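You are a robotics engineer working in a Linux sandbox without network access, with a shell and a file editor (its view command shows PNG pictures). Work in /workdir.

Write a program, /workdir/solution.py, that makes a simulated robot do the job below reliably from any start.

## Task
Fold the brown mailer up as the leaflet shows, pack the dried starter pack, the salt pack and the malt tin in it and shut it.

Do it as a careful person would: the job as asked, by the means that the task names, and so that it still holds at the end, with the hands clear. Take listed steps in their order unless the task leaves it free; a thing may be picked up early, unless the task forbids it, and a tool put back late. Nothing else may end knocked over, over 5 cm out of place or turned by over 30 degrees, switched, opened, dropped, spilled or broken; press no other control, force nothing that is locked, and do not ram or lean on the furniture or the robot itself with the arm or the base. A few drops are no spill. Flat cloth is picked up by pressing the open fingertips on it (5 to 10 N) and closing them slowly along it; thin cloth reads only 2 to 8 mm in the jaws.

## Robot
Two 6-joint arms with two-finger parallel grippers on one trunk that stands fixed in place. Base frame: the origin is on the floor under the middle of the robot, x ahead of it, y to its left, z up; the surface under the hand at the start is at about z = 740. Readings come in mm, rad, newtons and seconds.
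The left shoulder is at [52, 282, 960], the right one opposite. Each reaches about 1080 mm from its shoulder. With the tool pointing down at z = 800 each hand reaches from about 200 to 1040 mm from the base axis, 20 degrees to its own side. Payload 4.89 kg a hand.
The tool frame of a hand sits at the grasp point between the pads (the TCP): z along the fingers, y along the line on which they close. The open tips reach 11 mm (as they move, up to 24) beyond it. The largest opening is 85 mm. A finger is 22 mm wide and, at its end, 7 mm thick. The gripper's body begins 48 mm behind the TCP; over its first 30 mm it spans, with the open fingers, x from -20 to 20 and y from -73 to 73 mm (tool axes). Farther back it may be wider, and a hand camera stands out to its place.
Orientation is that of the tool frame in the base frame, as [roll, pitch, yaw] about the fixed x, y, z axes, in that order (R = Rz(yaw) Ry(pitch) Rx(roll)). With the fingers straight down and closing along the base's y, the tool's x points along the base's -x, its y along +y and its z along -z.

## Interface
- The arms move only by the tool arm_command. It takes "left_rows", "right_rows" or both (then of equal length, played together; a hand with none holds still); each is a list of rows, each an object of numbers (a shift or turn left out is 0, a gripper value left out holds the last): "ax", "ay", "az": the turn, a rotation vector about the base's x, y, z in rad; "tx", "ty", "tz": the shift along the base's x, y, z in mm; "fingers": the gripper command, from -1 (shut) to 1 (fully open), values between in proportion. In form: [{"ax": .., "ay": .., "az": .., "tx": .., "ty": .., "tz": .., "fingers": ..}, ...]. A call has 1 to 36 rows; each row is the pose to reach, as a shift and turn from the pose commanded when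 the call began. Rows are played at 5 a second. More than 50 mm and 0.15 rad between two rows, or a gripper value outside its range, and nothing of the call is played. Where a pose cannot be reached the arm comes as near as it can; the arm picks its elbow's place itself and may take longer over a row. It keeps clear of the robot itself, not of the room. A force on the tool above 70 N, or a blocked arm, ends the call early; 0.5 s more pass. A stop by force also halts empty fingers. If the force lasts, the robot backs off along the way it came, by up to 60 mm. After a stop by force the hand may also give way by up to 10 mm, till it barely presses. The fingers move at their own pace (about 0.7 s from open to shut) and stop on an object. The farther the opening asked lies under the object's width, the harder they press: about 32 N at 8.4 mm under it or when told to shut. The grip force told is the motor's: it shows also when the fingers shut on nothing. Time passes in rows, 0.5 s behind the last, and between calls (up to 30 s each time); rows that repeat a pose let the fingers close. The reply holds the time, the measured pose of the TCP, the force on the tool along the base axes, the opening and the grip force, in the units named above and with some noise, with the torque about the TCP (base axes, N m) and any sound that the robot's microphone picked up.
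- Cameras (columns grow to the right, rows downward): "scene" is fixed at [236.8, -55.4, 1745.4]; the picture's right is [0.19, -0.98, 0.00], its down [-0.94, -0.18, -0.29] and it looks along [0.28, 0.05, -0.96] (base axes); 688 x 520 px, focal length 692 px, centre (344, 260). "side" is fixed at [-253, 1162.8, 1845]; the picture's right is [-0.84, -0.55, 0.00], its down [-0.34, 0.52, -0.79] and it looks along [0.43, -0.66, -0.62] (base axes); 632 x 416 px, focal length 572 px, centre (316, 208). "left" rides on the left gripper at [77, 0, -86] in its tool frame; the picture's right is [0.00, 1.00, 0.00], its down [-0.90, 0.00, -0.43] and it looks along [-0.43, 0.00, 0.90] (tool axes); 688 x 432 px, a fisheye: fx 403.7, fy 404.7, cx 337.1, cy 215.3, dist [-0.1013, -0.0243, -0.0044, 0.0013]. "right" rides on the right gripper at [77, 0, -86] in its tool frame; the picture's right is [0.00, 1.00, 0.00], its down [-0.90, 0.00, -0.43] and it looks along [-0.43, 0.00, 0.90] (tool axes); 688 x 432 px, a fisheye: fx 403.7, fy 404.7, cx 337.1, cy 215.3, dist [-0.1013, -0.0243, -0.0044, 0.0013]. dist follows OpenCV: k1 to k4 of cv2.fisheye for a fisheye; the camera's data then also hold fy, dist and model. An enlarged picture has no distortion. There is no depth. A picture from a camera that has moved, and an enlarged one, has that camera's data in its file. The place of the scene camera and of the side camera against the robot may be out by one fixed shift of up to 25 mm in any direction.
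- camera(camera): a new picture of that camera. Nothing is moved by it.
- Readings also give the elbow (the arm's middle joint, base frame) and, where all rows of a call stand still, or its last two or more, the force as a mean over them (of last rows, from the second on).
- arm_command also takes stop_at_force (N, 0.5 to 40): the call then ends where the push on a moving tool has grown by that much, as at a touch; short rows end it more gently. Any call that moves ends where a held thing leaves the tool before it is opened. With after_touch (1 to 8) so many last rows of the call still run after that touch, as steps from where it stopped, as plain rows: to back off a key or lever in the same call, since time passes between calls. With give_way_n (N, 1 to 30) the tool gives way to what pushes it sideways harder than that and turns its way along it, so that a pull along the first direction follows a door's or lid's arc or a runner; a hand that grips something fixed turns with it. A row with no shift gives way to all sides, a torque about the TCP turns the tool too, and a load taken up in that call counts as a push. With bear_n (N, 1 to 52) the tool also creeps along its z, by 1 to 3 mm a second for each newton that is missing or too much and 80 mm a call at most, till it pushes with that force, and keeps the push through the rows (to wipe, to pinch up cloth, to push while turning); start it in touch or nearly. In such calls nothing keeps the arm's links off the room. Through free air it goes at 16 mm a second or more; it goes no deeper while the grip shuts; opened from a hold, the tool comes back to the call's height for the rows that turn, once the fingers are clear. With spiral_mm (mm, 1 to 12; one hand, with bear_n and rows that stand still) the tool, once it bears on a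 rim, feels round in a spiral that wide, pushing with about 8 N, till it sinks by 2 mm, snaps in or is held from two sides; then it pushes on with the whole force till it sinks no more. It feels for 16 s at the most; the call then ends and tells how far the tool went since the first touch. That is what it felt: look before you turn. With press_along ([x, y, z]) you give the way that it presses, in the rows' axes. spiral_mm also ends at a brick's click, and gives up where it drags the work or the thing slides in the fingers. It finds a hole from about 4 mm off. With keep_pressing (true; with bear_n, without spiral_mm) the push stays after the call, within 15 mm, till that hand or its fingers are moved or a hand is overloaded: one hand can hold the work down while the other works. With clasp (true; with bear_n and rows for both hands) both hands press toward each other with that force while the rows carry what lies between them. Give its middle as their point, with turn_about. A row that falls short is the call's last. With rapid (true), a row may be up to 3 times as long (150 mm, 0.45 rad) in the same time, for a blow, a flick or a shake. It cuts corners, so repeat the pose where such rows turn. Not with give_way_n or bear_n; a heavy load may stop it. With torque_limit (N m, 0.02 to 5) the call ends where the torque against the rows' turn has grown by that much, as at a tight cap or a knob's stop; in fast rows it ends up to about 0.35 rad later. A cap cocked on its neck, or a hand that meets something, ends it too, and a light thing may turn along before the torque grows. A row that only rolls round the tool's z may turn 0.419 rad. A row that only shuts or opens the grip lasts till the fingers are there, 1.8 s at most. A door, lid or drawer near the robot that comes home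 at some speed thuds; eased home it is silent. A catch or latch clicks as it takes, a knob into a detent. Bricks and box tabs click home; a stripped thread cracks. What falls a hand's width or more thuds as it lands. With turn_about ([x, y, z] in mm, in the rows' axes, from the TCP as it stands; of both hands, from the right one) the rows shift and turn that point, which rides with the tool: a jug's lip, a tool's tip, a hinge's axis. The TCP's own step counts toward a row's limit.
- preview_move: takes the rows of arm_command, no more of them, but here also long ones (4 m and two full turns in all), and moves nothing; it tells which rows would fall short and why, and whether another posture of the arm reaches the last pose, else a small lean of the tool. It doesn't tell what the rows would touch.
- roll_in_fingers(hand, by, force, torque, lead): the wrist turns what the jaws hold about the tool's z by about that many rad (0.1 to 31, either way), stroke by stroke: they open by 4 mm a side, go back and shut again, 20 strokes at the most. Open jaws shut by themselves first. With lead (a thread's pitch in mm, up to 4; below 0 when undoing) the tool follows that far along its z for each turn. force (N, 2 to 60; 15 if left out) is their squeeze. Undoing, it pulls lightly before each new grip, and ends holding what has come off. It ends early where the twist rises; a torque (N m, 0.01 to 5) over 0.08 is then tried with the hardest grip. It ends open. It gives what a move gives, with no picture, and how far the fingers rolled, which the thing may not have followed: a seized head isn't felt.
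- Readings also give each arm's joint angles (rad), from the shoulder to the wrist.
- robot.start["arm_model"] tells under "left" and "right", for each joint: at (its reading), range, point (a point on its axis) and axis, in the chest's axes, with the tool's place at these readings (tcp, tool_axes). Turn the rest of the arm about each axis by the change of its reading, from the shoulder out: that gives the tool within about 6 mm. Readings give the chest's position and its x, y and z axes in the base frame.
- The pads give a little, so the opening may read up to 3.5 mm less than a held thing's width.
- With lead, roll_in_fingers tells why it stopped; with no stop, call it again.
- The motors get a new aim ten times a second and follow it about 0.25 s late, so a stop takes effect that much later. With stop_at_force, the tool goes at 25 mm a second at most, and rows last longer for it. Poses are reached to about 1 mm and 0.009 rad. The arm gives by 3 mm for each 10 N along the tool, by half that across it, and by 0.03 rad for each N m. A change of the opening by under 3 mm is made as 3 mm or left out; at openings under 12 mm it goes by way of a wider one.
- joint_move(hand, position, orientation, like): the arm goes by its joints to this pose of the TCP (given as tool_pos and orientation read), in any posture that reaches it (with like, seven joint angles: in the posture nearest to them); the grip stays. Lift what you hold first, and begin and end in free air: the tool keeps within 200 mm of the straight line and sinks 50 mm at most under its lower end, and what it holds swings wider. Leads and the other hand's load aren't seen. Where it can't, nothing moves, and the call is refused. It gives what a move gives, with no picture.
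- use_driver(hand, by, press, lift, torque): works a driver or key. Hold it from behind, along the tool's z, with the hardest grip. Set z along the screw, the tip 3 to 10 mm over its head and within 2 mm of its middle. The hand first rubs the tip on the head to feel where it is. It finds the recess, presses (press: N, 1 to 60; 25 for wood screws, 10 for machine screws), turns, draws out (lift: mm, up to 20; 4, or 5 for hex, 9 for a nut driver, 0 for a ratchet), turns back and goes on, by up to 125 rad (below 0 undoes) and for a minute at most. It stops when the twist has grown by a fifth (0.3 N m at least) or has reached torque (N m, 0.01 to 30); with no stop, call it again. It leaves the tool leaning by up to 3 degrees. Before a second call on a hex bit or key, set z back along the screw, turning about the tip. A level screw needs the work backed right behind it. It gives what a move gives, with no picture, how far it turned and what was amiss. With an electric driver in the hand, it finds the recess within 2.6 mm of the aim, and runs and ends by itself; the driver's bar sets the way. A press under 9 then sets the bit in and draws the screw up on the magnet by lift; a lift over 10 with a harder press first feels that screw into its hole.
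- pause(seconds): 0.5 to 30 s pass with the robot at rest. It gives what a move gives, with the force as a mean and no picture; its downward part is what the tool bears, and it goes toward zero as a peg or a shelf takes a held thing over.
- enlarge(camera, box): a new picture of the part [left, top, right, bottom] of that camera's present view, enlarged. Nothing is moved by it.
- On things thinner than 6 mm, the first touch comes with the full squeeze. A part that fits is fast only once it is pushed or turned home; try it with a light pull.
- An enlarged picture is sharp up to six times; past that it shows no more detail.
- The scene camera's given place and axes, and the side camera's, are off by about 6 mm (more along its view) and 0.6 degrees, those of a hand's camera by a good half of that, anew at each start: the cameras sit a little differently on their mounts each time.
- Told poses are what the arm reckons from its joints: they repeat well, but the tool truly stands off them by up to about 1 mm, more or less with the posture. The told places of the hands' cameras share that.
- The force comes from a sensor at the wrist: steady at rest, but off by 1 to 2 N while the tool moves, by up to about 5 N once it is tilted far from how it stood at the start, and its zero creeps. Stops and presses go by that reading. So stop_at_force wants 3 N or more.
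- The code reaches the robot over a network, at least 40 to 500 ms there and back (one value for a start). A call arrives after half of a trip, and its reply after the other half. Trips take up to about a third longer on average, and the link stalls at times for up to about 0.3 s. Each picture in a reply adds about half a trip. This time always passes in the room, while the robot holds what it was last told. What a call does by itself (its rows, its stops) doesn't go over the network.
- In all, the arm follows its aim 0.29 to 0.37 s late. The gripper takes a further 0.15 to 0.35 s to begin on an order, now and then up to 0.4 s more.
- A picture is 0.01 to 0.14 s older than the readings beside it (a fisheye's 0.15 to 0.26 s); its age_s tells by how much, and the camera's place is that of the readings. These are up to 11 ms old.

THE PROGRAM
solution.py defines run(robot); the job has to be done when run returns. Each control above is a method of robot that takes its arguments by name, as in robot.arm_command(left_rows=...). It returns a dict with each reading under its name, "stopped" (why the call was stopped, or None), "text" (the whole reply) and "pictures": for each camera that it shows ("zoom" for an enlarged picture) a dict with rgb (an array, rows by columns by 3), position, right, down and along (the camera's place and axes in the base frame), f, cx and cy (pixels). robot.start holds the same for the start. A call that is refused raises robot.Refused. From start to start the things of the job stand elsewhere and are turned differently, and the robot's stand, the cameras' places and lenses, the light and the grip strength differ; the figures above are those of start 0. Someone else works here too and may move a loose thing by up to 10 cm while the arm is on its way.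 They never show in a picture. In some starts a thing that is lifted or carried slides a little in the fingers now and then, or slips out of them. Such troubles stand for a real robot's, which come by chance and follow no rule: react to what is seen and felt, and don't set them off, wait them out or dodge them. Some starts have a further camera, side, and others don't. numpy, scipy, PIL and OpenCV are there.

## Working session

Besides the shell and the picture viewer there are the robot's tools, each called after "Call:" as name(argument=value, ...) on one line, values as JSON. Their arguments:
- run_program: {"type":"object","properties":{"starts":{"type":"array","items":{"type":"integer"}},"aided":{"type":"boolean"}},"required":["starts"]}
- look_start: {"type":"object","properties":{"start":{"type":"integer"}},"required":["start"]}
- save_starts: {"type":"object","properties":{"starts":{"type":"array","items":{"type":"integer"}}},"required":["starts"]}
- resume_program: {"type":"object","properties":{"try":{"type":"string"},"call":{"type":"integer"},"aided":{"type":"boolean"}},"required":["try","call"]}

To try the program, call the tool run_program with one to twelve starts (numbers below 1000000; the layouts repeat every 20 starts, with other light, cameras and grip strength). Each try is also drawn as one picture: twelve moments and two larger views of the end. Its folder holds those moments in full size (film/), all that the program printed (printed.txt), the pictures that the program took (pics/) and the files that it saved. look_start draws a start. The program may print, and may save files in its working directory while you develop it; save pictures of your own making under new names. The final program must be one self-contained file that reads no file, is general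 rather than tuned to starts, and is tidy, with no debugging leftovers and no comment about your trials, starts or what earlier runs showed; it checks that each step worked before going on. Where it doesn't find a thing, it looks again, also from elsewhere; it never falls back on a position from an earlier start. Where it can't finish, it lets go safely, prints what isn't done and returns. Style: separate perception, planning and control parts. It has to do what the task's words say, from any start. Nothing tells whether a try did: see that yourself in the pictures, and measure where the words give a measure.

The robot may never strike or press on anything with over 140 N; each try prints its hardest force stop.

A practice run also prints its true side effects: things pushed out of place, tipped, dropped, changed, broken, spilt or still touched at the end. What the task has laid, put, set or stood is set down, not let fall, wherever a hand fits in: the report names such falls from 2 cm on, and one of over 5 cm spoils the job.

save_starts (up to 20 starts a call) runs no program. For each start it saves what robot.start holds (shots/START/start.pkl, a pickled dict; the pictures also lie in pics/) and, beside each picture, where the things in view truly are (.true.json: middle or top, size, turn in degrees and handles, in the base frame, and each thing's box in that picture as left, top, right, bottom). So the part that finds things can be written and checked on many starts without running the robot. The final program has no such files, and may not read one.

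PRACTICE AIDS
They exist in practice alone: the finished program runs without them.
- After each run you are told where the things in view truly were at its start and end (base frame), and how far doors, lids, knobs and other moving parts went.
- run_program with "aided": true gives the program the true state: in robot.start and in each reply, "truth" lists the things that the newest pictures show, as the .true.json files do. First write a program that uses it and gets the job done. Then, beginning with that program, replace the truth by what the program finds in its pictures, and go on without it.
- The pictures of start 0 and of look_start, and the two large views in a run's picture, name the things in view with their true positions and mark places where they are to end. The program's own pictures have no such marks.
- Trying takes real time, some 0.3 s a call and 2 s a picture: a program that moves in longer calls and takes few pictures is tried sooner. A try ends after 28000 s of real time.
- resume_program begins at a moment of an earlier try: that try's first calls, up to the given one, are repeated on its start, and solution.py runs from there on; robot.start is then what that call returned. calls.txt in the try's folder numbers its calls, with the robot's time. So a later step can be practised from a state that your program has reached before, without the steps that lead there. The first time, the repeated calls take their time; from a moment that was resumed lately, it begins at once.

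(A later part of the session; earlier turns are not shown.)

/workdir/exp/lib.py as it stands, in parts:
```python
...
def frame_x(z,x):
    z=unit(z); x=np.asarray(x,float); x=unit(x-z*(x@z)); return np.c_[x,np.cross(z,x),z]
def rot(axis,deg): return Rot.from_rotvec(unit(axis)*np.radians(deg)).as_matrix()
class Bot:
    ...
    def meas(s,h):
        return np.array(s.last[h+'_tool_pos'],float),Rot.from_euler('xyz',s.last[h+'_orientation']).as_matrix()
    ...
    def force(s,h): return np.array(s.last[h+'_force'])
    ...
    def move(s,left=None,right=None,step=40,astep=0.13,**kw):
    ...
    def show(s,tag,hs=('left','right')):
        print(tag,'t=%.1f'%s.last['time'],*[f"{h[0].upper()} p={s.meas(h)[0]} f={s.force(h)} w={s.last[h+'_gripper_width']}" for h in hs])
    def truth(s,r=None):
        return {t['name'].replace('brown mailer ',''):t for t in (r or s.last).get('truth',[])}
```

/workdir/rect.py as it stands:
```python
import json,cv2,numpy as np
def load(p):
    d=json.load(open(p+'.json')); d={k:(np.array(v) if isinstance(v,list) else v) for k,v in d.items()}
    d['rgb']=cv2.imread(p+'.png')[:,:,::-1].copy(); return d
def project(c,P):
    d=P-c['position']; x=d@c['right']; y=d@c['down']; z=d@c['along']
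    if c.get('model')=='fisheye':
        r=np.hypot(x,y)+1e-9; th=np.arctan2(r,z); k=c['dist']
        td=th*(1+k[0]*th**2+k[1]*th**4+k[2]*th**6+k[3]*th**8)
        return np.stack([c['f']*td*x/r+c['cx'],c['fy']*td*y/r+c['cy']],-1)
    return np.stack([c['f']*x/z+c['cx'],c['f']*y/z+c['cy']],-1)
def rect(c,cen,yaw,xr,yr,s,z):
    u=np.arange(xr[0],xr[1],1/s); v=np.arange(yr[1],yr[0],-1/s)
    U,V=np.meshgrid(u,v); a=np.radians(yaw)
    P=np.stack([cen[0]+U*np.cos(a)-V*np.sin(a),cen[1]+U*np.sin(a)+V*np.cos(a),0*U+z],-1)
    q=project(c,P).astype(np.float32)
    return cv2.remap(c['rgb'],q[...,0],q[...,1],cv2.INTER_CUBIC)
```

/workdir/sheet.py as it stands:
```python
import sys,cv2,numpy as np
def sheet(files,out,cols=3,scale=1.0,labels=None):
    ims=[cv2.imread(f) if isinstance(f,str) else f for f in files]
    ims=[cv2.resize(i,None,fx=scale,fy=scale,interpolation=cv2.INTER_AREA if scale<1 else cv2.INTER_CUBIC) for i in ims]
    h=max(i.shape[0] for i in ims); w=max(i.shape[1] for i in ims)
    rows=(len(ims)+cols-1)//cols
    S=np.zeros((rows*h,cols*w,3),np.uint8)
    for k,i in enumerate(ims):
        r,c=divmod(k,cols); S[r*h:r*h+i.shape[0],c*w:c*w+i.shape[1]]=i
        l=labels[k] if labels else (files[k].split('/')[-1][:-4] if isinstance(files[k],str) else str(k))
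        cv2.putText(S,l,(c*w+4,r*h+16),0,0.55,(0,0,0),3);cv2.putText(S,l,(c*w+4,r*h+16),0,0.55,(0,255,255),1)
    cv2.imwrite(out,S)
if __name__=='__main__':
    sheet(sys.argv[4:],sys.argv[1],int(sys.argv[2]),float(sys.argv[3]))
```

Call:
run_program(starts=[15], aided=true)

```text
start 15: the program ran to its end; ended at 42 s after 21 calls; force stops 0; side effects: none; picture: runs/003_start15/film.png
truly, at the start (base frame, mm): brown mailer middle [438.0, 126.0, 741.0], turned -105.0 degrees; dried starter pack middle [510.0, -119.0, 748.0], turned 171.0 degrees; brown mailer inside top [442.0, 125.0, 743.0], turned -105.0 degrees; salt pack middle [635.0, -127.0, 748.0], turned 94.0 degrees; malt tin middle [382.0, -257.0, 748.0], turned 127.0 degrees; lid disc middle [590.0, -360.0, 750.0], turned -90.0 degrees; raisin jar middle [525.0, -490.0, 799.0], turned -90.0 degrees; jar seal middle [495.0, -350.0, 745.0], turned -90.0 degrees; stoneware weight middle [405.0, -360.0, 752.0], turned -90.0 degrees; leaflet middle [804.0, -490.0, 873.0], turned -90.0 degrees; brown mailer left lid wing middle [622.0, 183.0, 741.0], turned to 0.0 degrees (shut 90.0, open 0.0); bored bung middle [405.0, -445.0, 749.0], turned -90.0 degrees; brown mailer lid middle [595.0, 83.0, 741.0], turned to -0.0 degrees (shut 90.0, open 0.0); brown mailer left back ear middle [546.0, 213.0, 741.0], turned to 0.0 degrees (shut 90.0, open 0.0); brown mailer back wall middle [517.0, 104.0, 741.0], turned to -0.0 degrees (shut 90.0, open 0.0); brown mailer tuck flap middle [669.0, 62.0, 741.0], turned to -0.0 degrees (shut 90.0, open 0.0)
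truly, at the end (base frame, mm): brown mailer middle [438.0, 126.0, 741.0], turned -105.0 degrees; dried starter pack middle [510.0, -119.0, 748.0], turned 171.0 degrees; brown mailer inside top [442.0, 125.0, 743.0], turned -105.0 degrees; salt pack middle [635.0, -127.0, 748.0], turned 94.0 degrees; malt tin middle [382.0, -257.0, 748.0], turned 127.0 degrees; raisin jar middle [525.0, -490.0, 799.0], turned -90.0 degrees; airlock bell middle [405.0, -540.0, 755.0], turned -90.0 degrees; bored bung middle [405.0, -445.0, 749.0], turned -90.0 degrees; stoneware weight middle [405.0, -360.0, 752.0], turned -90.0 degrees; jar seal middle [495.0, -350.0, 745.0], turned -90.0 degrees; airlock block middle [590.0, -620.0, 750.0], turned -90.0 degrees; lid disc middle [590.0, -360.0, 750.0], turned -90.0 degrees; yellow t-shirt middle [542.0, 689.0, 766.0], its own corners (two of the hem, then the upper outer ends) [[560.0, 682.0, 741.0], [526.0, 740.0, 741.0], [504.0, 776.0, 745.0], [608.0, 616.0, 741.0]], the middle of its top edge [541.0, 804.0, 741.0], 24% lying open; brown mailer left inner wall middle [489.0, 310.0, 741.0], turned to -0.0 degrees (shut 90.0, open 0.0); leaflet middle [804.0, -490.0, 873.0], turned -90.0 degrees; brown mailer left wall top middle [480.0, 278.0, 741.0], turned to -0.0 degrees (shut 90.0, open 0.0)
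truly, parts that move: brown mailer left lid wing turns from 90 (shut) to 0 (open) degrees: 0 at the start, 0 to 0 on the way, 0 at the end; brown mailer lid turns from 90 (shut) to 0 (open) degrees: -0 at the start, -0 to -0 on the way, -0 at the end; brown mailer left back ear turns from 90 (shut) to 0 (open) degrees: 0 at the start, 0 to 0 on the way, 0 at the end; brown mailer back wall turns from 90 (shut) to 0 (open) degrees: -0 at the start, -0 to -0 on the way, -0 at the end; brown mailer tuck flap turns from 90 (shut) to 0 (open) degrees: -0 at the start, -0 to -0 on the way, -0 at the end; brown mailer left outer wall turns from 90 (shut) to 0 (open) degrees: -0 at the start, -0 to -0 on the way, -0 at the end; brown mailer left wall top turns from 90 (shut) to 0 (open) degrees: -0 at the start, -0 to -0 on the way, -0 at the end; brown mailer left inner wall turns from 90 (shut) to 0 (open) degrees: -0 at the start, -0 to -0 on the way, -0 at the end
at t=7.3 L p=[ 400.9    0.  1100.1] f=[ 1.2 -0.7  0.5] w=85.1 R p=[ 449.6 -500.1 1050.4] f=[-0.6  0.1 -0.1] w=85.1
[-0.48, 1.571, -2.051] [0.126, 0.428, 0.0, 2.229, 4.217, 0.126, -0.01]
85 t=9.3 L p=[ 401.    -0.1 1100.1] f=[ 1.3 -0.3  0.6] w=85.1 R p=[ 449.6 -500.1 1050.4] f=[-0.4  0.3 -0.4] w=85.1
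40 t=13.4 L p=[ 401.    -0.1 1100.1] f=[ 1.5 -0.5  0.3] w=40.0 R p=[ 449.6 -500.2 1050.4] f=[-0.4  0.4 -0.4] w=85.1
0 t=16.6 L p=[ 399.7   -0.1 1100.1] f=[ 1.4 -0.3  0.9] w=0.0 R p=[ 449.6 -500.2 1050.4] f=[-0.5 -0.2 -0.3] w=85.1
at t=21.5 L p=[ 400.4   -0.2 1099.7] f=[ 2.2 -0.8  0.1] w=0.0 R p=[ 449.5 -500.2 1050.5] f=[-0.7  0.1  0.3] w=85.1
[1.569, -0.002, 0.0] [0.126, 0.431, 0.0, 2.224, 4.232, 0.126, -1.566]
85 t=24.5 L p=[ 400.5   -0.2 1099.8] f=[ 2.1 -1.   0.2] w=85.1 R p=[ 449.6 -500.2 1050.4] f=[-0.6  0.2  0. ] w=85.1
40 t=28.1 L p=[ 400.5   -0.2 1099.8] f=[ 2.2 -0.6  0.3] w=40.0 R p=[ 449.6 -500.2 1050.4] f=[-0.9  0.1  0. ] w=85.1
0 t=31.5 L p=[ 400.5   -0.2 1099.8] f=[ 2.2 -0.7  0.3] w=0.0 R p=[ 449.6 -500.2 1050.4] f=[-0.6 -0.2  0. ] w=85.1
['brown mailer', 'dried starter pack', 'inside', 'salt pack', 'malt tin', 'raisin jar', 'airlock bell', 'bored bung', 'stoneware weight', 'jar seal', 'airlock block', 'lid disc', 'yellow t-shirt', 'left inner wall', 'leaflet', 'left wall top']
['brown mailer', 'dried starter pack', 'inside', 'salt pack', 'malt tin', 'raisin jar', 'airlock bell', 'bored bung', 'stoneware weight', 'jar seal', 'airlock block', 'lid disc', 'yellow t-shirt', 'left inner wall', 'leaflet', 'left wall top']
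['brown mailer', 'dried starter pack', 'inside', 'salt pack', 'malt tin', 'raisin jar', 'airlock bell', 'bored bung', 'stoneware weight', 'jar seal', 'airlock block', 'lid disc', 'yellow t-shirt', 'left inner wall', 'leaflet', 'left wall top']
```

```bash
cd /workdir; ls runs/*15/pics
```

```text
000_left.json
000_left.png
000_right.json
000_right.png
000_scene.json
000_scene.png
000_side.json
000_side.png
005_zoom.json
005_zoom.png
008_zoom.json
008_zoom.png
010_zoom.json
010_zoom.png
011_zoom.json
011_zoom.png
015_zoom.json
015_zoom.png
018_zoom.json
018_zoom.png
020_zoom.json
020_zoom.png
021_zoom.json
021_zoom.png
024_zoom.json
024_zoom.png
025_scene.json
025_scene.png
```

```bash
cd /workdir; cat > g1.py <<'E'
from rect import *
from sheet import sheet
ims=[]
for n in (5,8,10,15,18,20):
    c=load(f'runs/003_start15/pics/{n:03d}_zoom')
    r=rect(c,(400,0),-90,(-200,50),(-100,100),2.6,1100)
    r=(255*(r/255.)**0.55).astype(np.uint8)
    for x in range(-200,50,20): cv2.line(r,(int((x+200)*2.6),0),(int((x+200)*2.6),520),(255,0,0) if x==0 else (0,200,0),1)
    for y in range(-100,100,20): cv2.line(r,(0,int((100-y)*2.6)),(650,int((100-y)*2.6)),(255,0,0) if y==0 else (0,200,0),1)
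    ims.append(r[:,:,::-1].copy())
sheet(ims,'view/a.png',3,1)
sheet([f'runs/003_start15/pics/{n:03d}_zoom.png' for n in (5,10,11,15,20,21)],'view/b.png',3,0.95)
E
python3 g1.py
```

```text
(no output)
```

View /workdir/view/a.png

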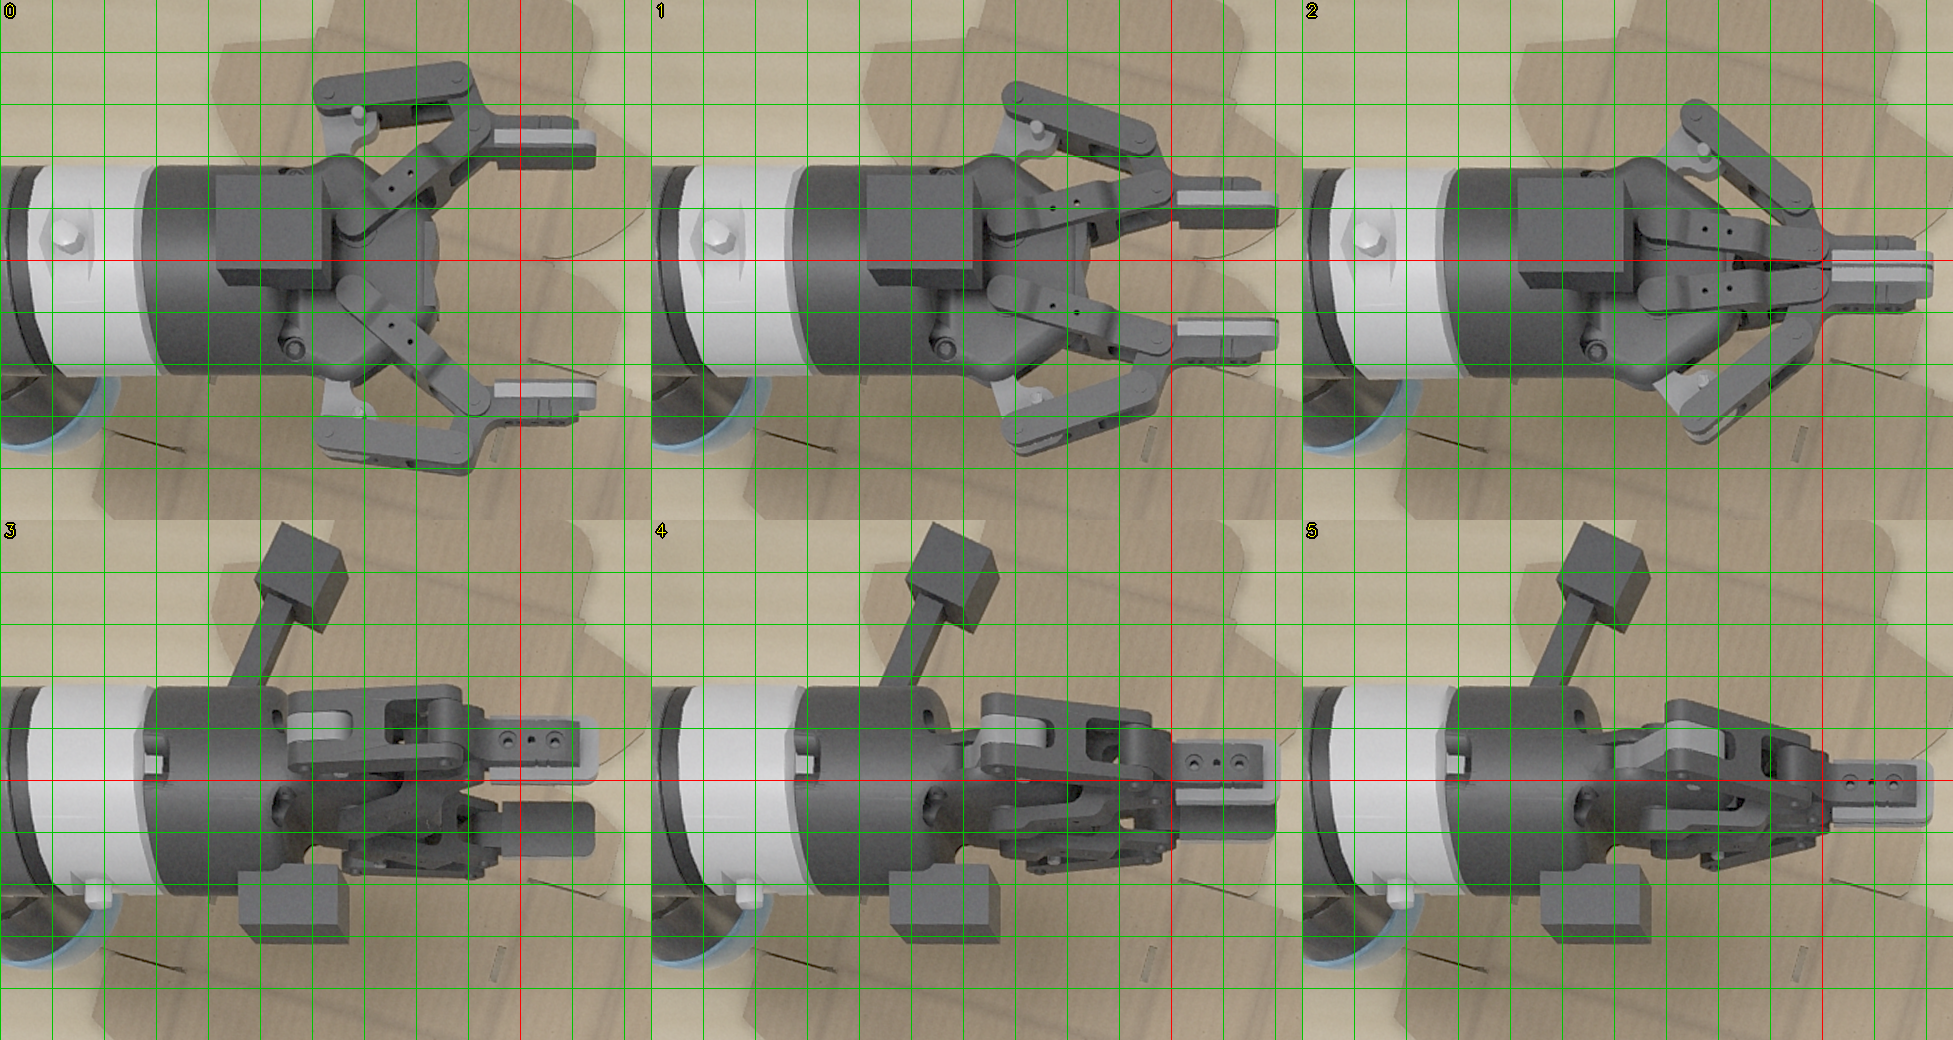

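View /workdir/view/b.png

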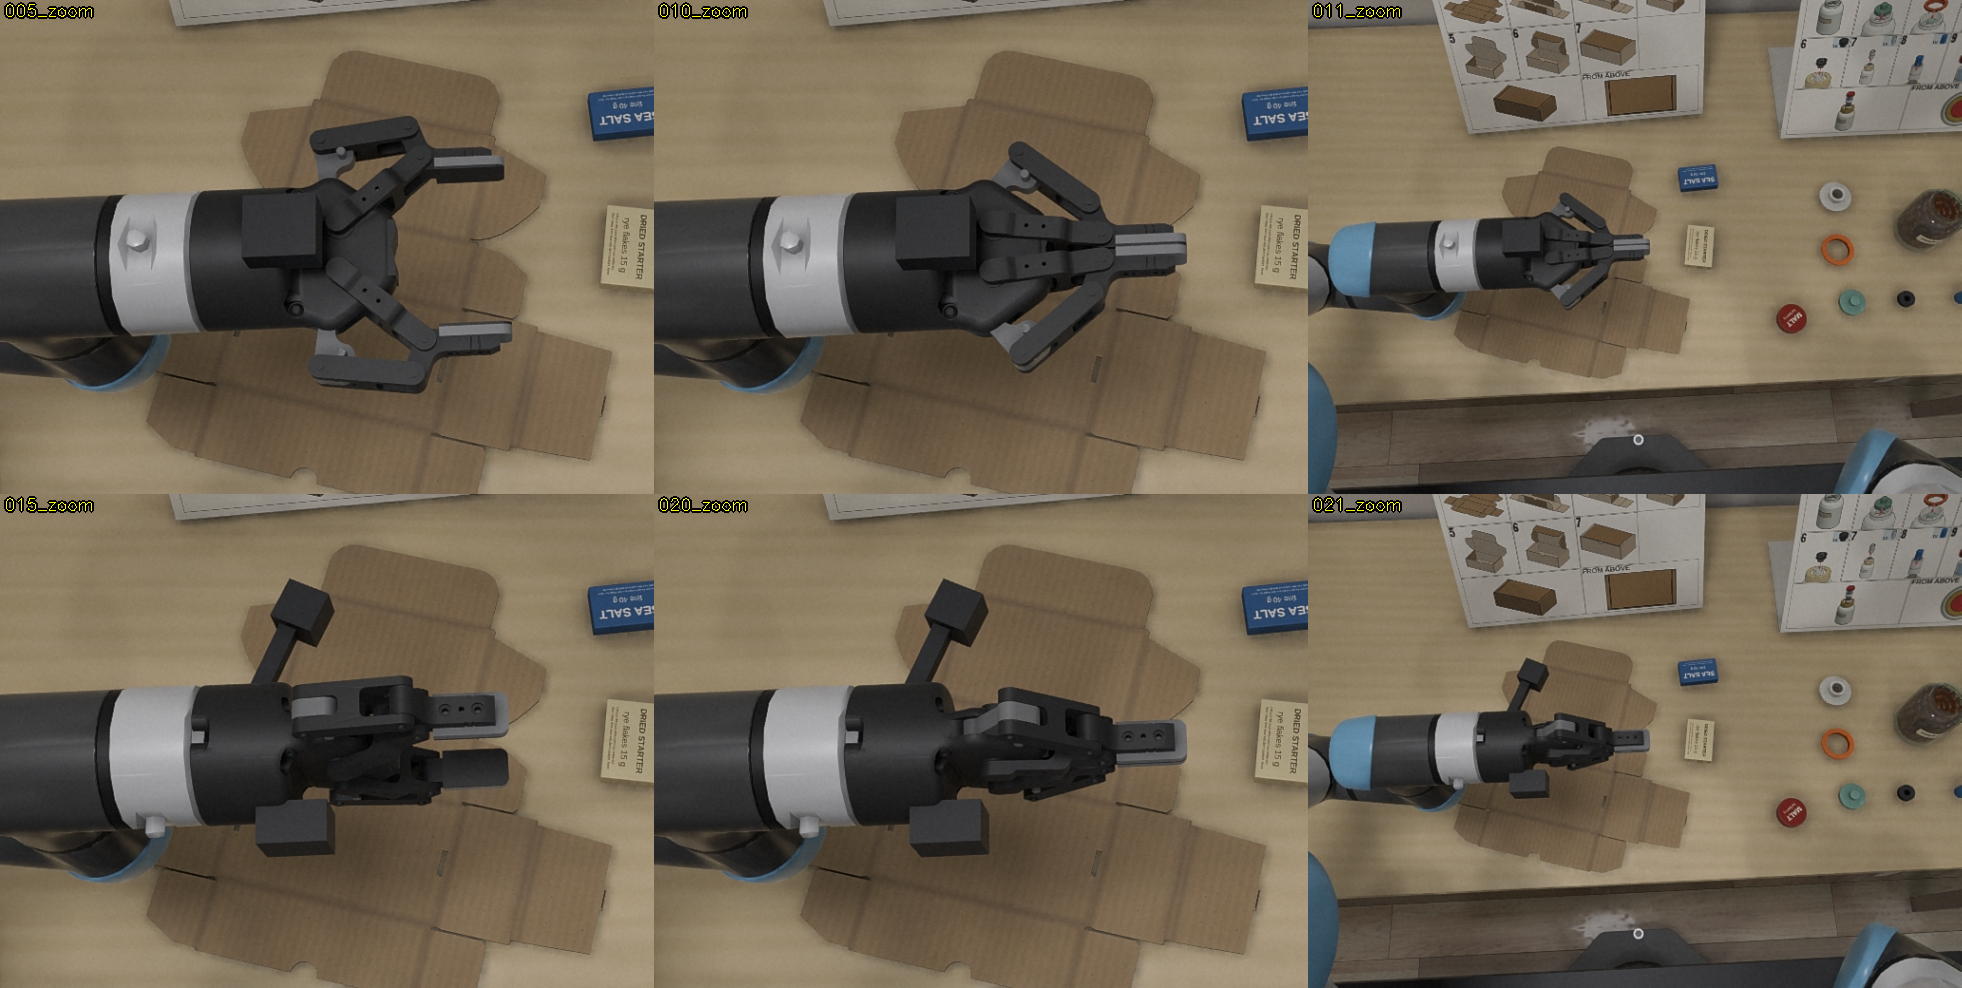

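```bash
cd /workdir; cat >> exp/lib.py <<'E'
PIV={'back wall':(0,51.6),'front wall':(0,-51.6),'left outer wall':(-93.4,0),'right outer wall':(93.4,0)}
class MF:
    def __init__(s,c,yaw):
        s.c=np.array([c[0],c[1],740.]); s.R=rot([0,0,1],yaw)
    def p(s,*v): return s.c+s.R@np.array(v,float).ravel()
    def d(s,*v): return s.R@np.array(v,float).ravel()
def tip(P,R,off=(0,0,24)): return (np.asarray(P)-R@np.array(off,float),R)
def project(c,P):
    d=np.asarray(P)-c['position']; return np.array([c['f']*(d@c['right'])/(d@c['along'])+c['cx'],c['f']*(d@c['down'])/(d@c['along'])+c['cy']])
CAMS={}
def snap(b,cam,P,size=260,tag=''):
    c=CAMS.get(cam) or b.r.camera(camera=cam)['pictures'][cam]; CAMS[cam]=c
    q=project(c,P); w=0.5*c['f']*size/np.linalg.norm(P-c['position']); H,W=c['rgb'].shape[:2]
    r=b.r.enlarge(camera=cam,box=[max(0,int(q[0]-w)),max(0,int(q[1]-w*H/W)),min(W,int(q[0]+w)),min(H,int(q[1]+w*H/W))])
    angles(b,r,tag); return r
def angles(b,r=None,tag=''):
    t=b.truth(r); m=t.get('brown mailer',{})
    print('   ',tag,m.get('centre'),m.get('yaw'),m.get('tilt'),{''.join(w[0] for w in k.split()) if k!='lid' else k:v['now'] for k,v in t.items() if 'now' in v})
E
cat > exp/e2.py <<'E'
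def run(robot):
    b=Bot(robot); t=b.truth()['brown mailer']; M=MF(t['centre'],t['yaw'])
    RR=frame_x(M.d(-.35,-.25,-1),M.d(1,.7,0))
    RL=frame_x(M.d(0,0.05,-1),M.d(0,-1,0))
    b.move(left=[([420,300,1000],None,0),(M.p(-40,-125,100),RL)],right=[([520,-200,1000],None,0),(M.p(60,35,120),RR)])
    b.show('pre')
    b.move(left=[tip(M.p(-40,-130,12),RL)],right=[tip(M.p(45,30,18),RR)]); b.show('near')
    b.move(left=[(M.p(-40,-130,15),None)],stop_at_force=3,step=1); b.show('table'); 
    b.last=robot.pause(seconds=0.6); b.show('table')
    zt=b.meas('left')[0][2]+b.force('left')[2]*0.0
    b.move(right=[(b.cmd['right'][0]-[0,0,20],None)],stop_at_force=15,step=2); b.show('hold')
    b.last=robot.pause(seconds=0.6); b.show('hold')
    for dz in (0.5,0.5,0.5):
        b.move(left=[(b.cmd['left'][0]+[0,0,dz],None)]*3); b.show('up')
        if abs(b.force('left')[2])<1.2: break
    b.move(left=[(b.cmd['left'][0]+M.d(0,15,0),None)],stop_at_force=4,step=0.7); b.show('edge')
    b.last=robot.pause(seconds=0.6); b.show('edge')
    snap(b,'side',M.p(0,-60,0),400); angles(b,robot.camera(camera='left'))
    p0=b.cmd['left'][0]; print('edge at',(p0-M.c)@M.R)
    a0=0
    for a in (5,10,20,30,45,60):
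        aa=np.radians(np.linspace(a0,a,6)[1:]); a0=a
        b.move(left=[(p0+M.d(0,61*(1-np.cos(x)),61*np.sin(x)),None) for x in list(aa)+[aa[-1]]*3]); b.show(a); print('   F',b.force('left')@M.R)
        snap(b,'side',M.p(0,-60,0),400); angles(b,robot.camera(camera='left'))
    b.move(left=[(b.cmd['left'][0]+M.d(0,-50,30),None)]); b.show('released')
    snap(b,'side',M.p(0,-60,0),400); angles(b,robot.camera(camera='left'))
    robot.pause(seconds=5);angles(b,robot.camera(camera='left'))
E
cat exp/lib.py exp/e2.py > solution.py
```

```text
(no output)
```

Call:
run_program(starts=[15], aided=true)

```text
start 15: the program ran to its end; ended at 59 s after 35 calls; force stops 0; side effects: parcel is still touched; picture: runs/004_start15/film.png
truly, at the start (base frame, mm): brown mailer middle [438.0, 126.0, 741.0], turned -105.0 degrees; dried starter pack middle [510.0, -119.0, 748.0], turned 171.0 degrees; brown mailer inside top [442.0, 125.0, 743.0], turned -105.0 degrees; salt pack middle [635.0, -127.0, 748.0], turned 94.0 degrees; malt tin middle [382.0, -257.0, 748.0], turned 127.0 degrees; lid disc middle [590.0, -360.0, 750.0], turned -90.0 degrees; raisin jar middle [525.0, -490.0, 799.0], turned -90.0 degrees; jar seal middle [495.0, -350.0, 745.0], turned -90.0 degrees; stoneware weight middle [405.0, -360.0, 752.0], turned -90.0 degrees; leaflet middle [804.0, -490.0, 873.0], turned -90.0 degrees; brown mailer left lid wing middle [622.0, 183.0, 741.0], turned to 0.0 degrees (shut 90.0, open 0.0); bored bung middle [405.0, -445.0, 749.0], turned -90.0 degrees; brown mailer lid middle [595.0, 83.0, 741.0], turned to -0.0 degrees (shut 90.0, open 0.0); brown mailer left back ear middle [546.0, 213.0, 741.0], turned to 0.0 degrees (shut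 90.0, open 0.0); brown mailer back wall middle [517.0, 104.0, 741.0], turned to -0.0 degrees (shut 90.0, open 0.0); brown mailer tuck flap middle [669.0, 62.0, 741.0], turned to -0.0 degrees (shut 90.0, open 0.0)
truly, at the end (base frame, mm): brown mailer middle [446.0, 124.0, 741.0], turned -107.0 degrees; dried starter pack middle [510.0, -119.0, 748.0], turned 171.0 degrees; brown mailer inside top [450.0, 123.0, 743.0], turned -107.0 degrees; salt pack middle [635.0, -127.0, 748.0], turned 94.0 degrees; malt tin middle [382.0, -257.0, 748.0], turned 127.0 degrees; brown mailer back wall middle [525.0, 99.0, 741.0], turned to 0.0 degrees (shut 90.0, open 0.0); brown mailer right outer wall middle [410.0, 5.0, 742.0], turned to 0.0 degrees (shut 90.0, open 0.0); brown mailer right back ear middle [490.0, -8.0, 742.0], turned to 0.0 degrees (shut 90.0, open 0.0); brown mailer right wall top middle [400.0, -27.0, 742.0], turned to -0.0 degrees (shut 90.0, open 0.0); brown mailer front wall middle [368.0, 148.0, 742.0], turned to 0.0 degrees (shut 90.0, open 0.0); brown mailer right front ear middle [336.0, 40.0, 742.0], turned to 0.0 degrees (shut 90.0, open 0.0); brown mailer right inner wall middle [390.0, -59.0, 742.0], turned to -0.0 degrees (shut 90.0, open 0.0); brown mailer left front ear middle [403.0, 255.0, 742.0], turned to 0.0 degrees (shut 90.0, open 0.0); brown mailer lid middle [602.0, 76.0, 741.0], turned to -0.0 degrees (shut 90.0, open 0.0); brown mailer right lid wing middle [571.0, -24.0, 741.0], turned to 0.0 degrees (shut 90.0, open 0.0); brown mailer left back ear middle [557.0, 207.0, 742.0], turned to 0.0 degrees (shut 90.0, open 0.0)
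truly, parts that move: brown mailer left lid wing turns from 90 (shut) to 0 (open) degrees: 0 at the start, 0 to 0 on the way, 0 at the end; brown mailer lid turns from 90 (shut) to 0 (open) degrees: -0 at the start, -0 to -0 on the way, -0 at the end; brown mailer left back ear turns from 90 (shut) to 0 (open) degrees: 0 at the start, 0 to 0 on the way, 0 at the end; brown mailer back wall turns from 90 (shut) to 0 (open) degrees: -0 at the start, -0 to -0 on the way, 0 at the end; brown mailer tuck flap turns from 90 (shut) to 0 (open) degrees: -0 at the start, -0 to -0 on the way, -0 at the end; brown mailer front wall turns from 90 (shut) to 0 (open) degrees: 0 at the start, 0 to 0 on the way, 0 at the end; brown mailer left front ear turns from 90 (shut) to 0 (open) degrees: -0 at the start, -0 to -0 on the way, 0 at the end; brown mailer right back ear turns from 90 (shut) to 0 (open) degrees: 0 at the start, 0 to 0 on the way, 0 at the end
7 193.  785.7] f=[ 0.8  0.9 -0.6] w=0.0 R p=[458.9  66.  768.9] f=[-0.9  0.6  2.3] w=0.0
   F [-1.08  0.54 -0.6 ]
     [446.0, 124.0, 741.0] -107.0 0 {'fw': -0.0, 'bw': 0.0, 'row': 0.0, 'rbe': 0.0, 'lfe': 0.0, 'rwt': -0.0, 'rfe': 0.0, 'riw': -0.0, 'lid': -0.0, 'rlw': 0.0, 'low': 0.0}
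     [446.0, 124.0, 741.0] -107.0 0 {'fw': -0.0, 'bw': 0.0, 'row': 0.0, 'rbe': 0.0, 'lfe': 0.0, 'rwt': -0.0, 'rfe': 0.0, 'riw': -0.0, 'lid': -0.0, 'rlw': 0.0, 'low': 0.0}
30 t=41.1 L p=[345.4 191.6 795.3] f=[ 0.5 -0.2 -1. ] w=0.0 R p=[458.9  66.  768.9] f=[-1.2  0.2  2.5] w=0.0
   F [ 0.06  0.53 -1.  ]
     [446.0, 124.0, 741.0] -107.0 0 {'fw': -0.0, 'bw': 0.0, 'row': 0.0, 'rbe': 0.0, 'lfe': 0.0, 'rwt': -0.0, 'rfe': 0.0, 'riw': -0.0, 'lid': -0.0, 'rlw': 0.0, 'low': 0.0}
     [446.0, 124.0, 741.0] -107.0 0 {'fw': -0.0, 'bw': 0.0, 'row': 0.0, 'rbe': 0.0, 'lfe': 0.0, 'rwt': -0.0, 'rfe': 0.0, 'riw': -0.0, 'lid': -0.0, 'rlw': 0.0, 'low': 0.0}
45 t=44.9 L p=[354.6 189.2 808.2] f=[ 0.2  0.3 -0.1] w=0.0 R p=[458.9  66.  768.9] f=[-0.9  0.6  2.2] w=0.0
   F [-0.34  0.12 -0.1 ]
     [446.0, 124.0, 741.0] -107.0 0 {'bw': 0.0, 'fw': -0.0, 'row': 0.0, 'rbe': 0.0, 'lfe': 0.0, 'rwt': -0.0, 'rfe': 0.0, 'riw': -0.0, 'lid': -0.0, 'rlw': 0.0, 'low': 0.0}
     [446.0, 124.0, 741.0] -107.0 0 {'bw': 0.0, 'fw': -0.0, 'row': 0.0, 'rbe': 0.0, 'lfe': 0.0, 'rwt': -0.0, 'rfe': 0.0, 'riw': -0.0, 'lid': -0.0, 'rlw': 0.0, 'low': 0.0}
60 t=48.8 L p=[367.  186.3 817.8] f=[0.2 0.6 0. ] w=0.0 R p=[458.9  66.  768.9] f=[-1.   0.2  2. ] w=0.0
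   F [-0.63  0.04  0.  ]
     [446.0, 124.0, 741.0] -107.0 0 {'bw': 0.0, 'row': 0.0, 'rbe': 0.0, 'fw': 0.0, 'lfe': 0.0, 'rwt': -0.0, 'rfe': 0.0, 'riw': -0.0, 'lid': -0.0, 'rlw': 0.0, 'low': 0.0}
     [446.0, 124.0, 741.0] -107.0 0 {'bw': 0.0, 'row': 0.0, 'rbe': 0.0, 'fw': 0.0, 'lfe': 0.0, 'rwt': -0.0, 'rfe': 0.0, 'riw': -0.0, 'lid': -0.0, 'rlw': 0.0, 'low': 0.0}
released t=51.4 L p=[318.  198.8 847.7] f=[ 0.3  0.  -0.1] w=0.0 R p=[459.   65.9 768.9] f=[-0.8  0.4  1.5] w=0.0
     [446.0, 124.0, 741.0] -107.0 0 {'bw': 0.0, 'row': 0.0, 'rbe': 0.0, 'rwt': -0.0, 'fw': 0.0, 'rfe': 0.0, 'riw': -0.0, 'lfe': 0.0, 'lid': -0.0, 'rlw': 0.0, 'lbe': 0.0}
     [446.0, 124.0, 741.0] -107.0 0 {'bw': 0.0, 'row': 0.0, 'rbe': 0.0, 'rwt': -0.0, 'fw': 0.0, 'rfe': 0.0, 'riw': -0.0, 'lfe': 0.0, 'lid': -0.0, 'rlw': 0.0, 'lbe': 0.0}
     [446.0, 124.0, 741.0] -107.0 0 {'bw': 0.0, 'row': 0.0, 'rbe': 0.0, 'rwt': -0.0, 'fw': 0.0, 'rfe': 0.0, 'riw': -0.0, 'lfe': 0.0, 'lid': -0.0, 'rlw': 0.0, 'lbe': 0.0}
```

```bash
cd /workdir; cat > last.sh <<'E'
ls -d /workdir/runs/* | tail -1
E
d=$(sh last.sh); python3 sheet.py view/a.png 4 0.72 $(ls $d/pics/*.png | grep -v 000_)
```

```text
(no output)
```

View /workdir/view/a.png

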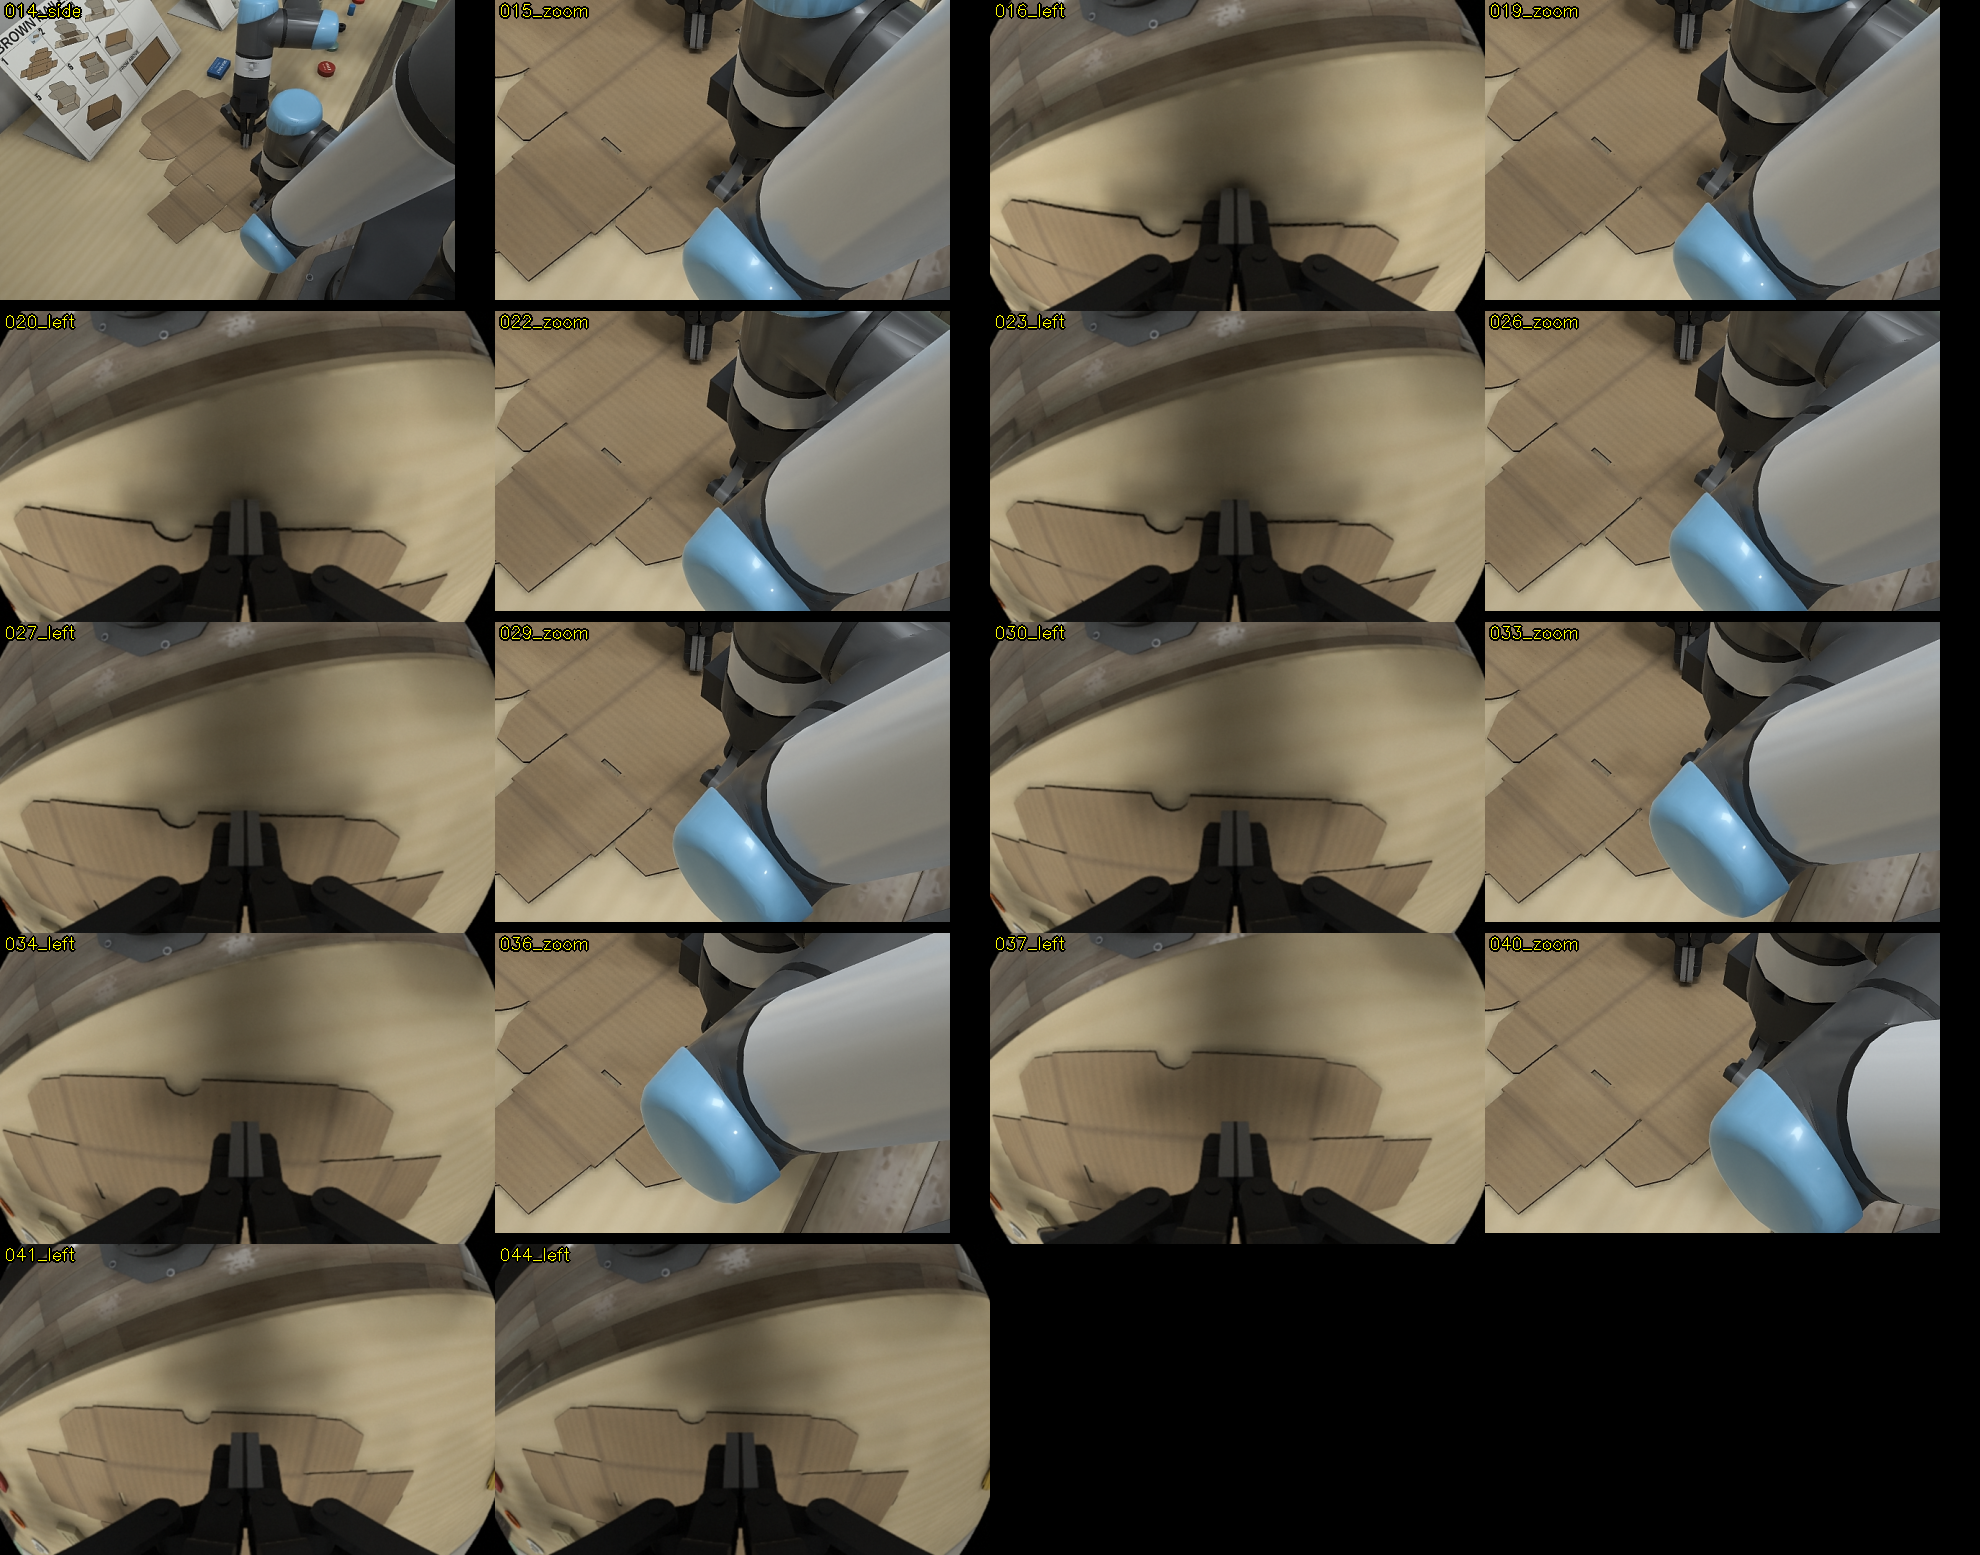

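```bash
cd /workdir; d=$(sh last.sh); head -30 $d/printed.txt | cut -c1-400
```

```text
pre t=4.8 L p=[327.5 197.  840.1] f=[ 0.5  0.9 -0.1] w=0.0 R p=[455.5  59.  860.3] f=[-0.6  0.2  0.7] w=0.0
near t=6.4 L p=[321.6 197.9 775.9] f=[ 0.   0.1 -0.3] w=0.0 R p=[458.5  66.  780.2] f=[-0.8  0.8  1. ] w=0.0
  STOP stopped in row 15 (left hand): the force on the tool changed by as much as was asked; the commanded pose now lies on the row's line, as far along as the tool got
   > stopped in row 15 (left hand): the force on the tool changed by as much as was asked; the commanded pose now lies on the row's line, as far along as the tool got
table t=10.3 L p=[322.6 198.  764.2] f=[-0.3  0.2  0.5] w=0.0 R p=[458.5  65.9 780.1] f=[-0.7  1.   0.6] w=0.0
table t=11.8 L p=[322.6 198.  764.2] f=[-0.4 -0.2  0.6] w=0.0 R p=[458.5  65.9 780.1] f=[-0.6  0.9  0.7] w=0.0
  STOP stopped in row 10 (right hand): the force on the tool changed by as much as was asked; the commanded pose now lies on the row's line, as far along as the tool got
   > stopped in row 10 (right hand): the force on the tool changed by as much as was asked; the commanded pose now lies on the row's line, as far along as the tool got
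hold t=14.8 L p=[322.6 198.  764.2] f=[0.2 0.  0.7] w=0.0 R p=[459.   66.  768.8] f=[-0.8  0.5  2.6] w=0.0
hold t=16.3 L p=[322.6 198.  764.2] f=[ 0.2 -0.1  0.7] w=0.0 R p=[459.   66.  768.9] f=[-0.6  0.3  1.7] w=0.0
up t=18.0 L p=[322.6 198.  764.2] f=[0.  0.1 0.2] w=0.0 R p=[459.   66.  768.9] f=[-0.8  0.2  2.1] w=0.0
edge t=23.4 L p=[337.4 194.1 764.6] f=[-0.7  1.  -0.4] w=0.0 R p=[459.   66.  768.9] f=[-0.3  0.1  2.3] w=0.0
edge t=24.9 L p=[337.4 194.1 764.6] f=[-0.4  0.9 -0.8] w=0.0 R p=[459.   66.  768.9] f=[-0.5  0.   2.2] w=0.0
     [446.0, 124.0, 742.0] -107.0 0 {'fw': -0.0, 'bw': 0.0, 'row': 0.0, 'rbe': 0.0, 'lfe': 0.0, 'rwt': -0.0, 'rfe': 0.0, 'riw': -0.0, 'lid': 0.0, 'rlw': 0.0, 'low': 0.0}
     [446.0, 124.0, 742.0] -107.0 0 {'fw': -0.0, 'bw': 0.0, 'row': 0.0, 'rbe': 0.0, 'lfe': 0.0, 'rwt': -0.0, 'rfe': 0.0, 'riw': -0.0, 'lid': -0.0, 'rlw': 0.0, 'low': 0.0}
edge at [ -39.68 -115.1    24.7 ]
5 t=29.4 L p=[337.5 194.2 769.4] f=[ 0.   0.4 -0.2] w=0.0 R p=[458.9  66.  768.9] f=[-1.   0.2  2.1] w=0.0
   F [-0.39 -0.1  -0.2 ]
     [446.0, 124.0, 741.0] -107.0 0 {'fw': -0.0, 'bw': 0.0, 'row': 0.0, 'rbe': 0.0, 'lfe': 0.0, 'rwt': -0.0, 'rfe': 0.0, 'riw': -0.0, 'lid': -0.0, 'rlw': 0.0, 'low': 0.0}
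     [446.0, 124.0, 741.0] -107.0 0 {'fw': -0.0, 'bw': 0.0, 'row': 0.0, 'rbe': 0.0, 'lfe': 0.0, 'rwt': -0.0, 'rfe': 0.0, 'riw': -0.0, 'lid': -0.0, 'rlw': 0.0, 'low': 0.0}
10 t=33.3 L p=[338.1 194.2 774.9] f=[ 0.3  0.5 -0.1] w=0.0 R p=[458.9  66.  768.9] f=[-0.9  0.5  2.2] w=0.0
   F [-0.56  0.16 -0.1 ]
     [446.0, 124.0, 741.0] -107.0 0 {'fw': -0.0, 'bw': 0.0, 'row': 0.0, 'rbe': 0.0, 'lfe': 0.0, 'rwt': -0.0, 'rfe': 0.0, 'riw': -0.0, 'lid': -0.0, 'rlw': 0.0, 'low': 0.0}
     [446.0, 124.0, 741.0] -107.0 0 {'fw': -0.0, 'bw': 0.0, 'row': 0.0, 'rbe': 0.0, 'lfe': 0.0, 'rwt': -0.0, 'rfe': 0.0, 'riw': -0.0, 'lid': -0.0, 'rlw': 0.0, 'low': 0.0}
20 t=37.2 L p=[340.7 193.  785.7] f=[ 0.8  0.9 -0.6] w=0.0 R p=[458.9  66.  768.9] f=[-0.9  0.6  2.3] w=0.0
   F [-1.08  0.54 -0.6 ]
     [446.0, 124.0, 741.0] -107.0 0 {'fw': -0.0, 'bw': 0.0, 'row': 0.0, 'rbe': 0.0, 'lfe': 0.0, 'rwt': -0.0, 'rfe': 0.0, 'riw': -0.0, 'lid': -0.0, 'rlw': 0.0, 'low': 0.0}
     [446.0, 124.0, 741.0] -107.0 0 {'fw': -0.0, 'bw': 0.0, 'row': 0.0, 'rbe': 0.0, 'lfe': 0.0, 'rwt': -0.0, 'rfe': 0.0, 'riw': -0.0, 'lid': -0.0, 'rlw': 0.0, 'low': 0.0}
30 t=41.1 L p=[345.4 191.6 795.3] f=[ 0.5 -0.2 -1. ] w=0.0 R p=[458.9  66.  768.9] f=[-1.2  0.2  2.5] w=0.0
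   F [ 0.06  0.53 -1.  ]
```

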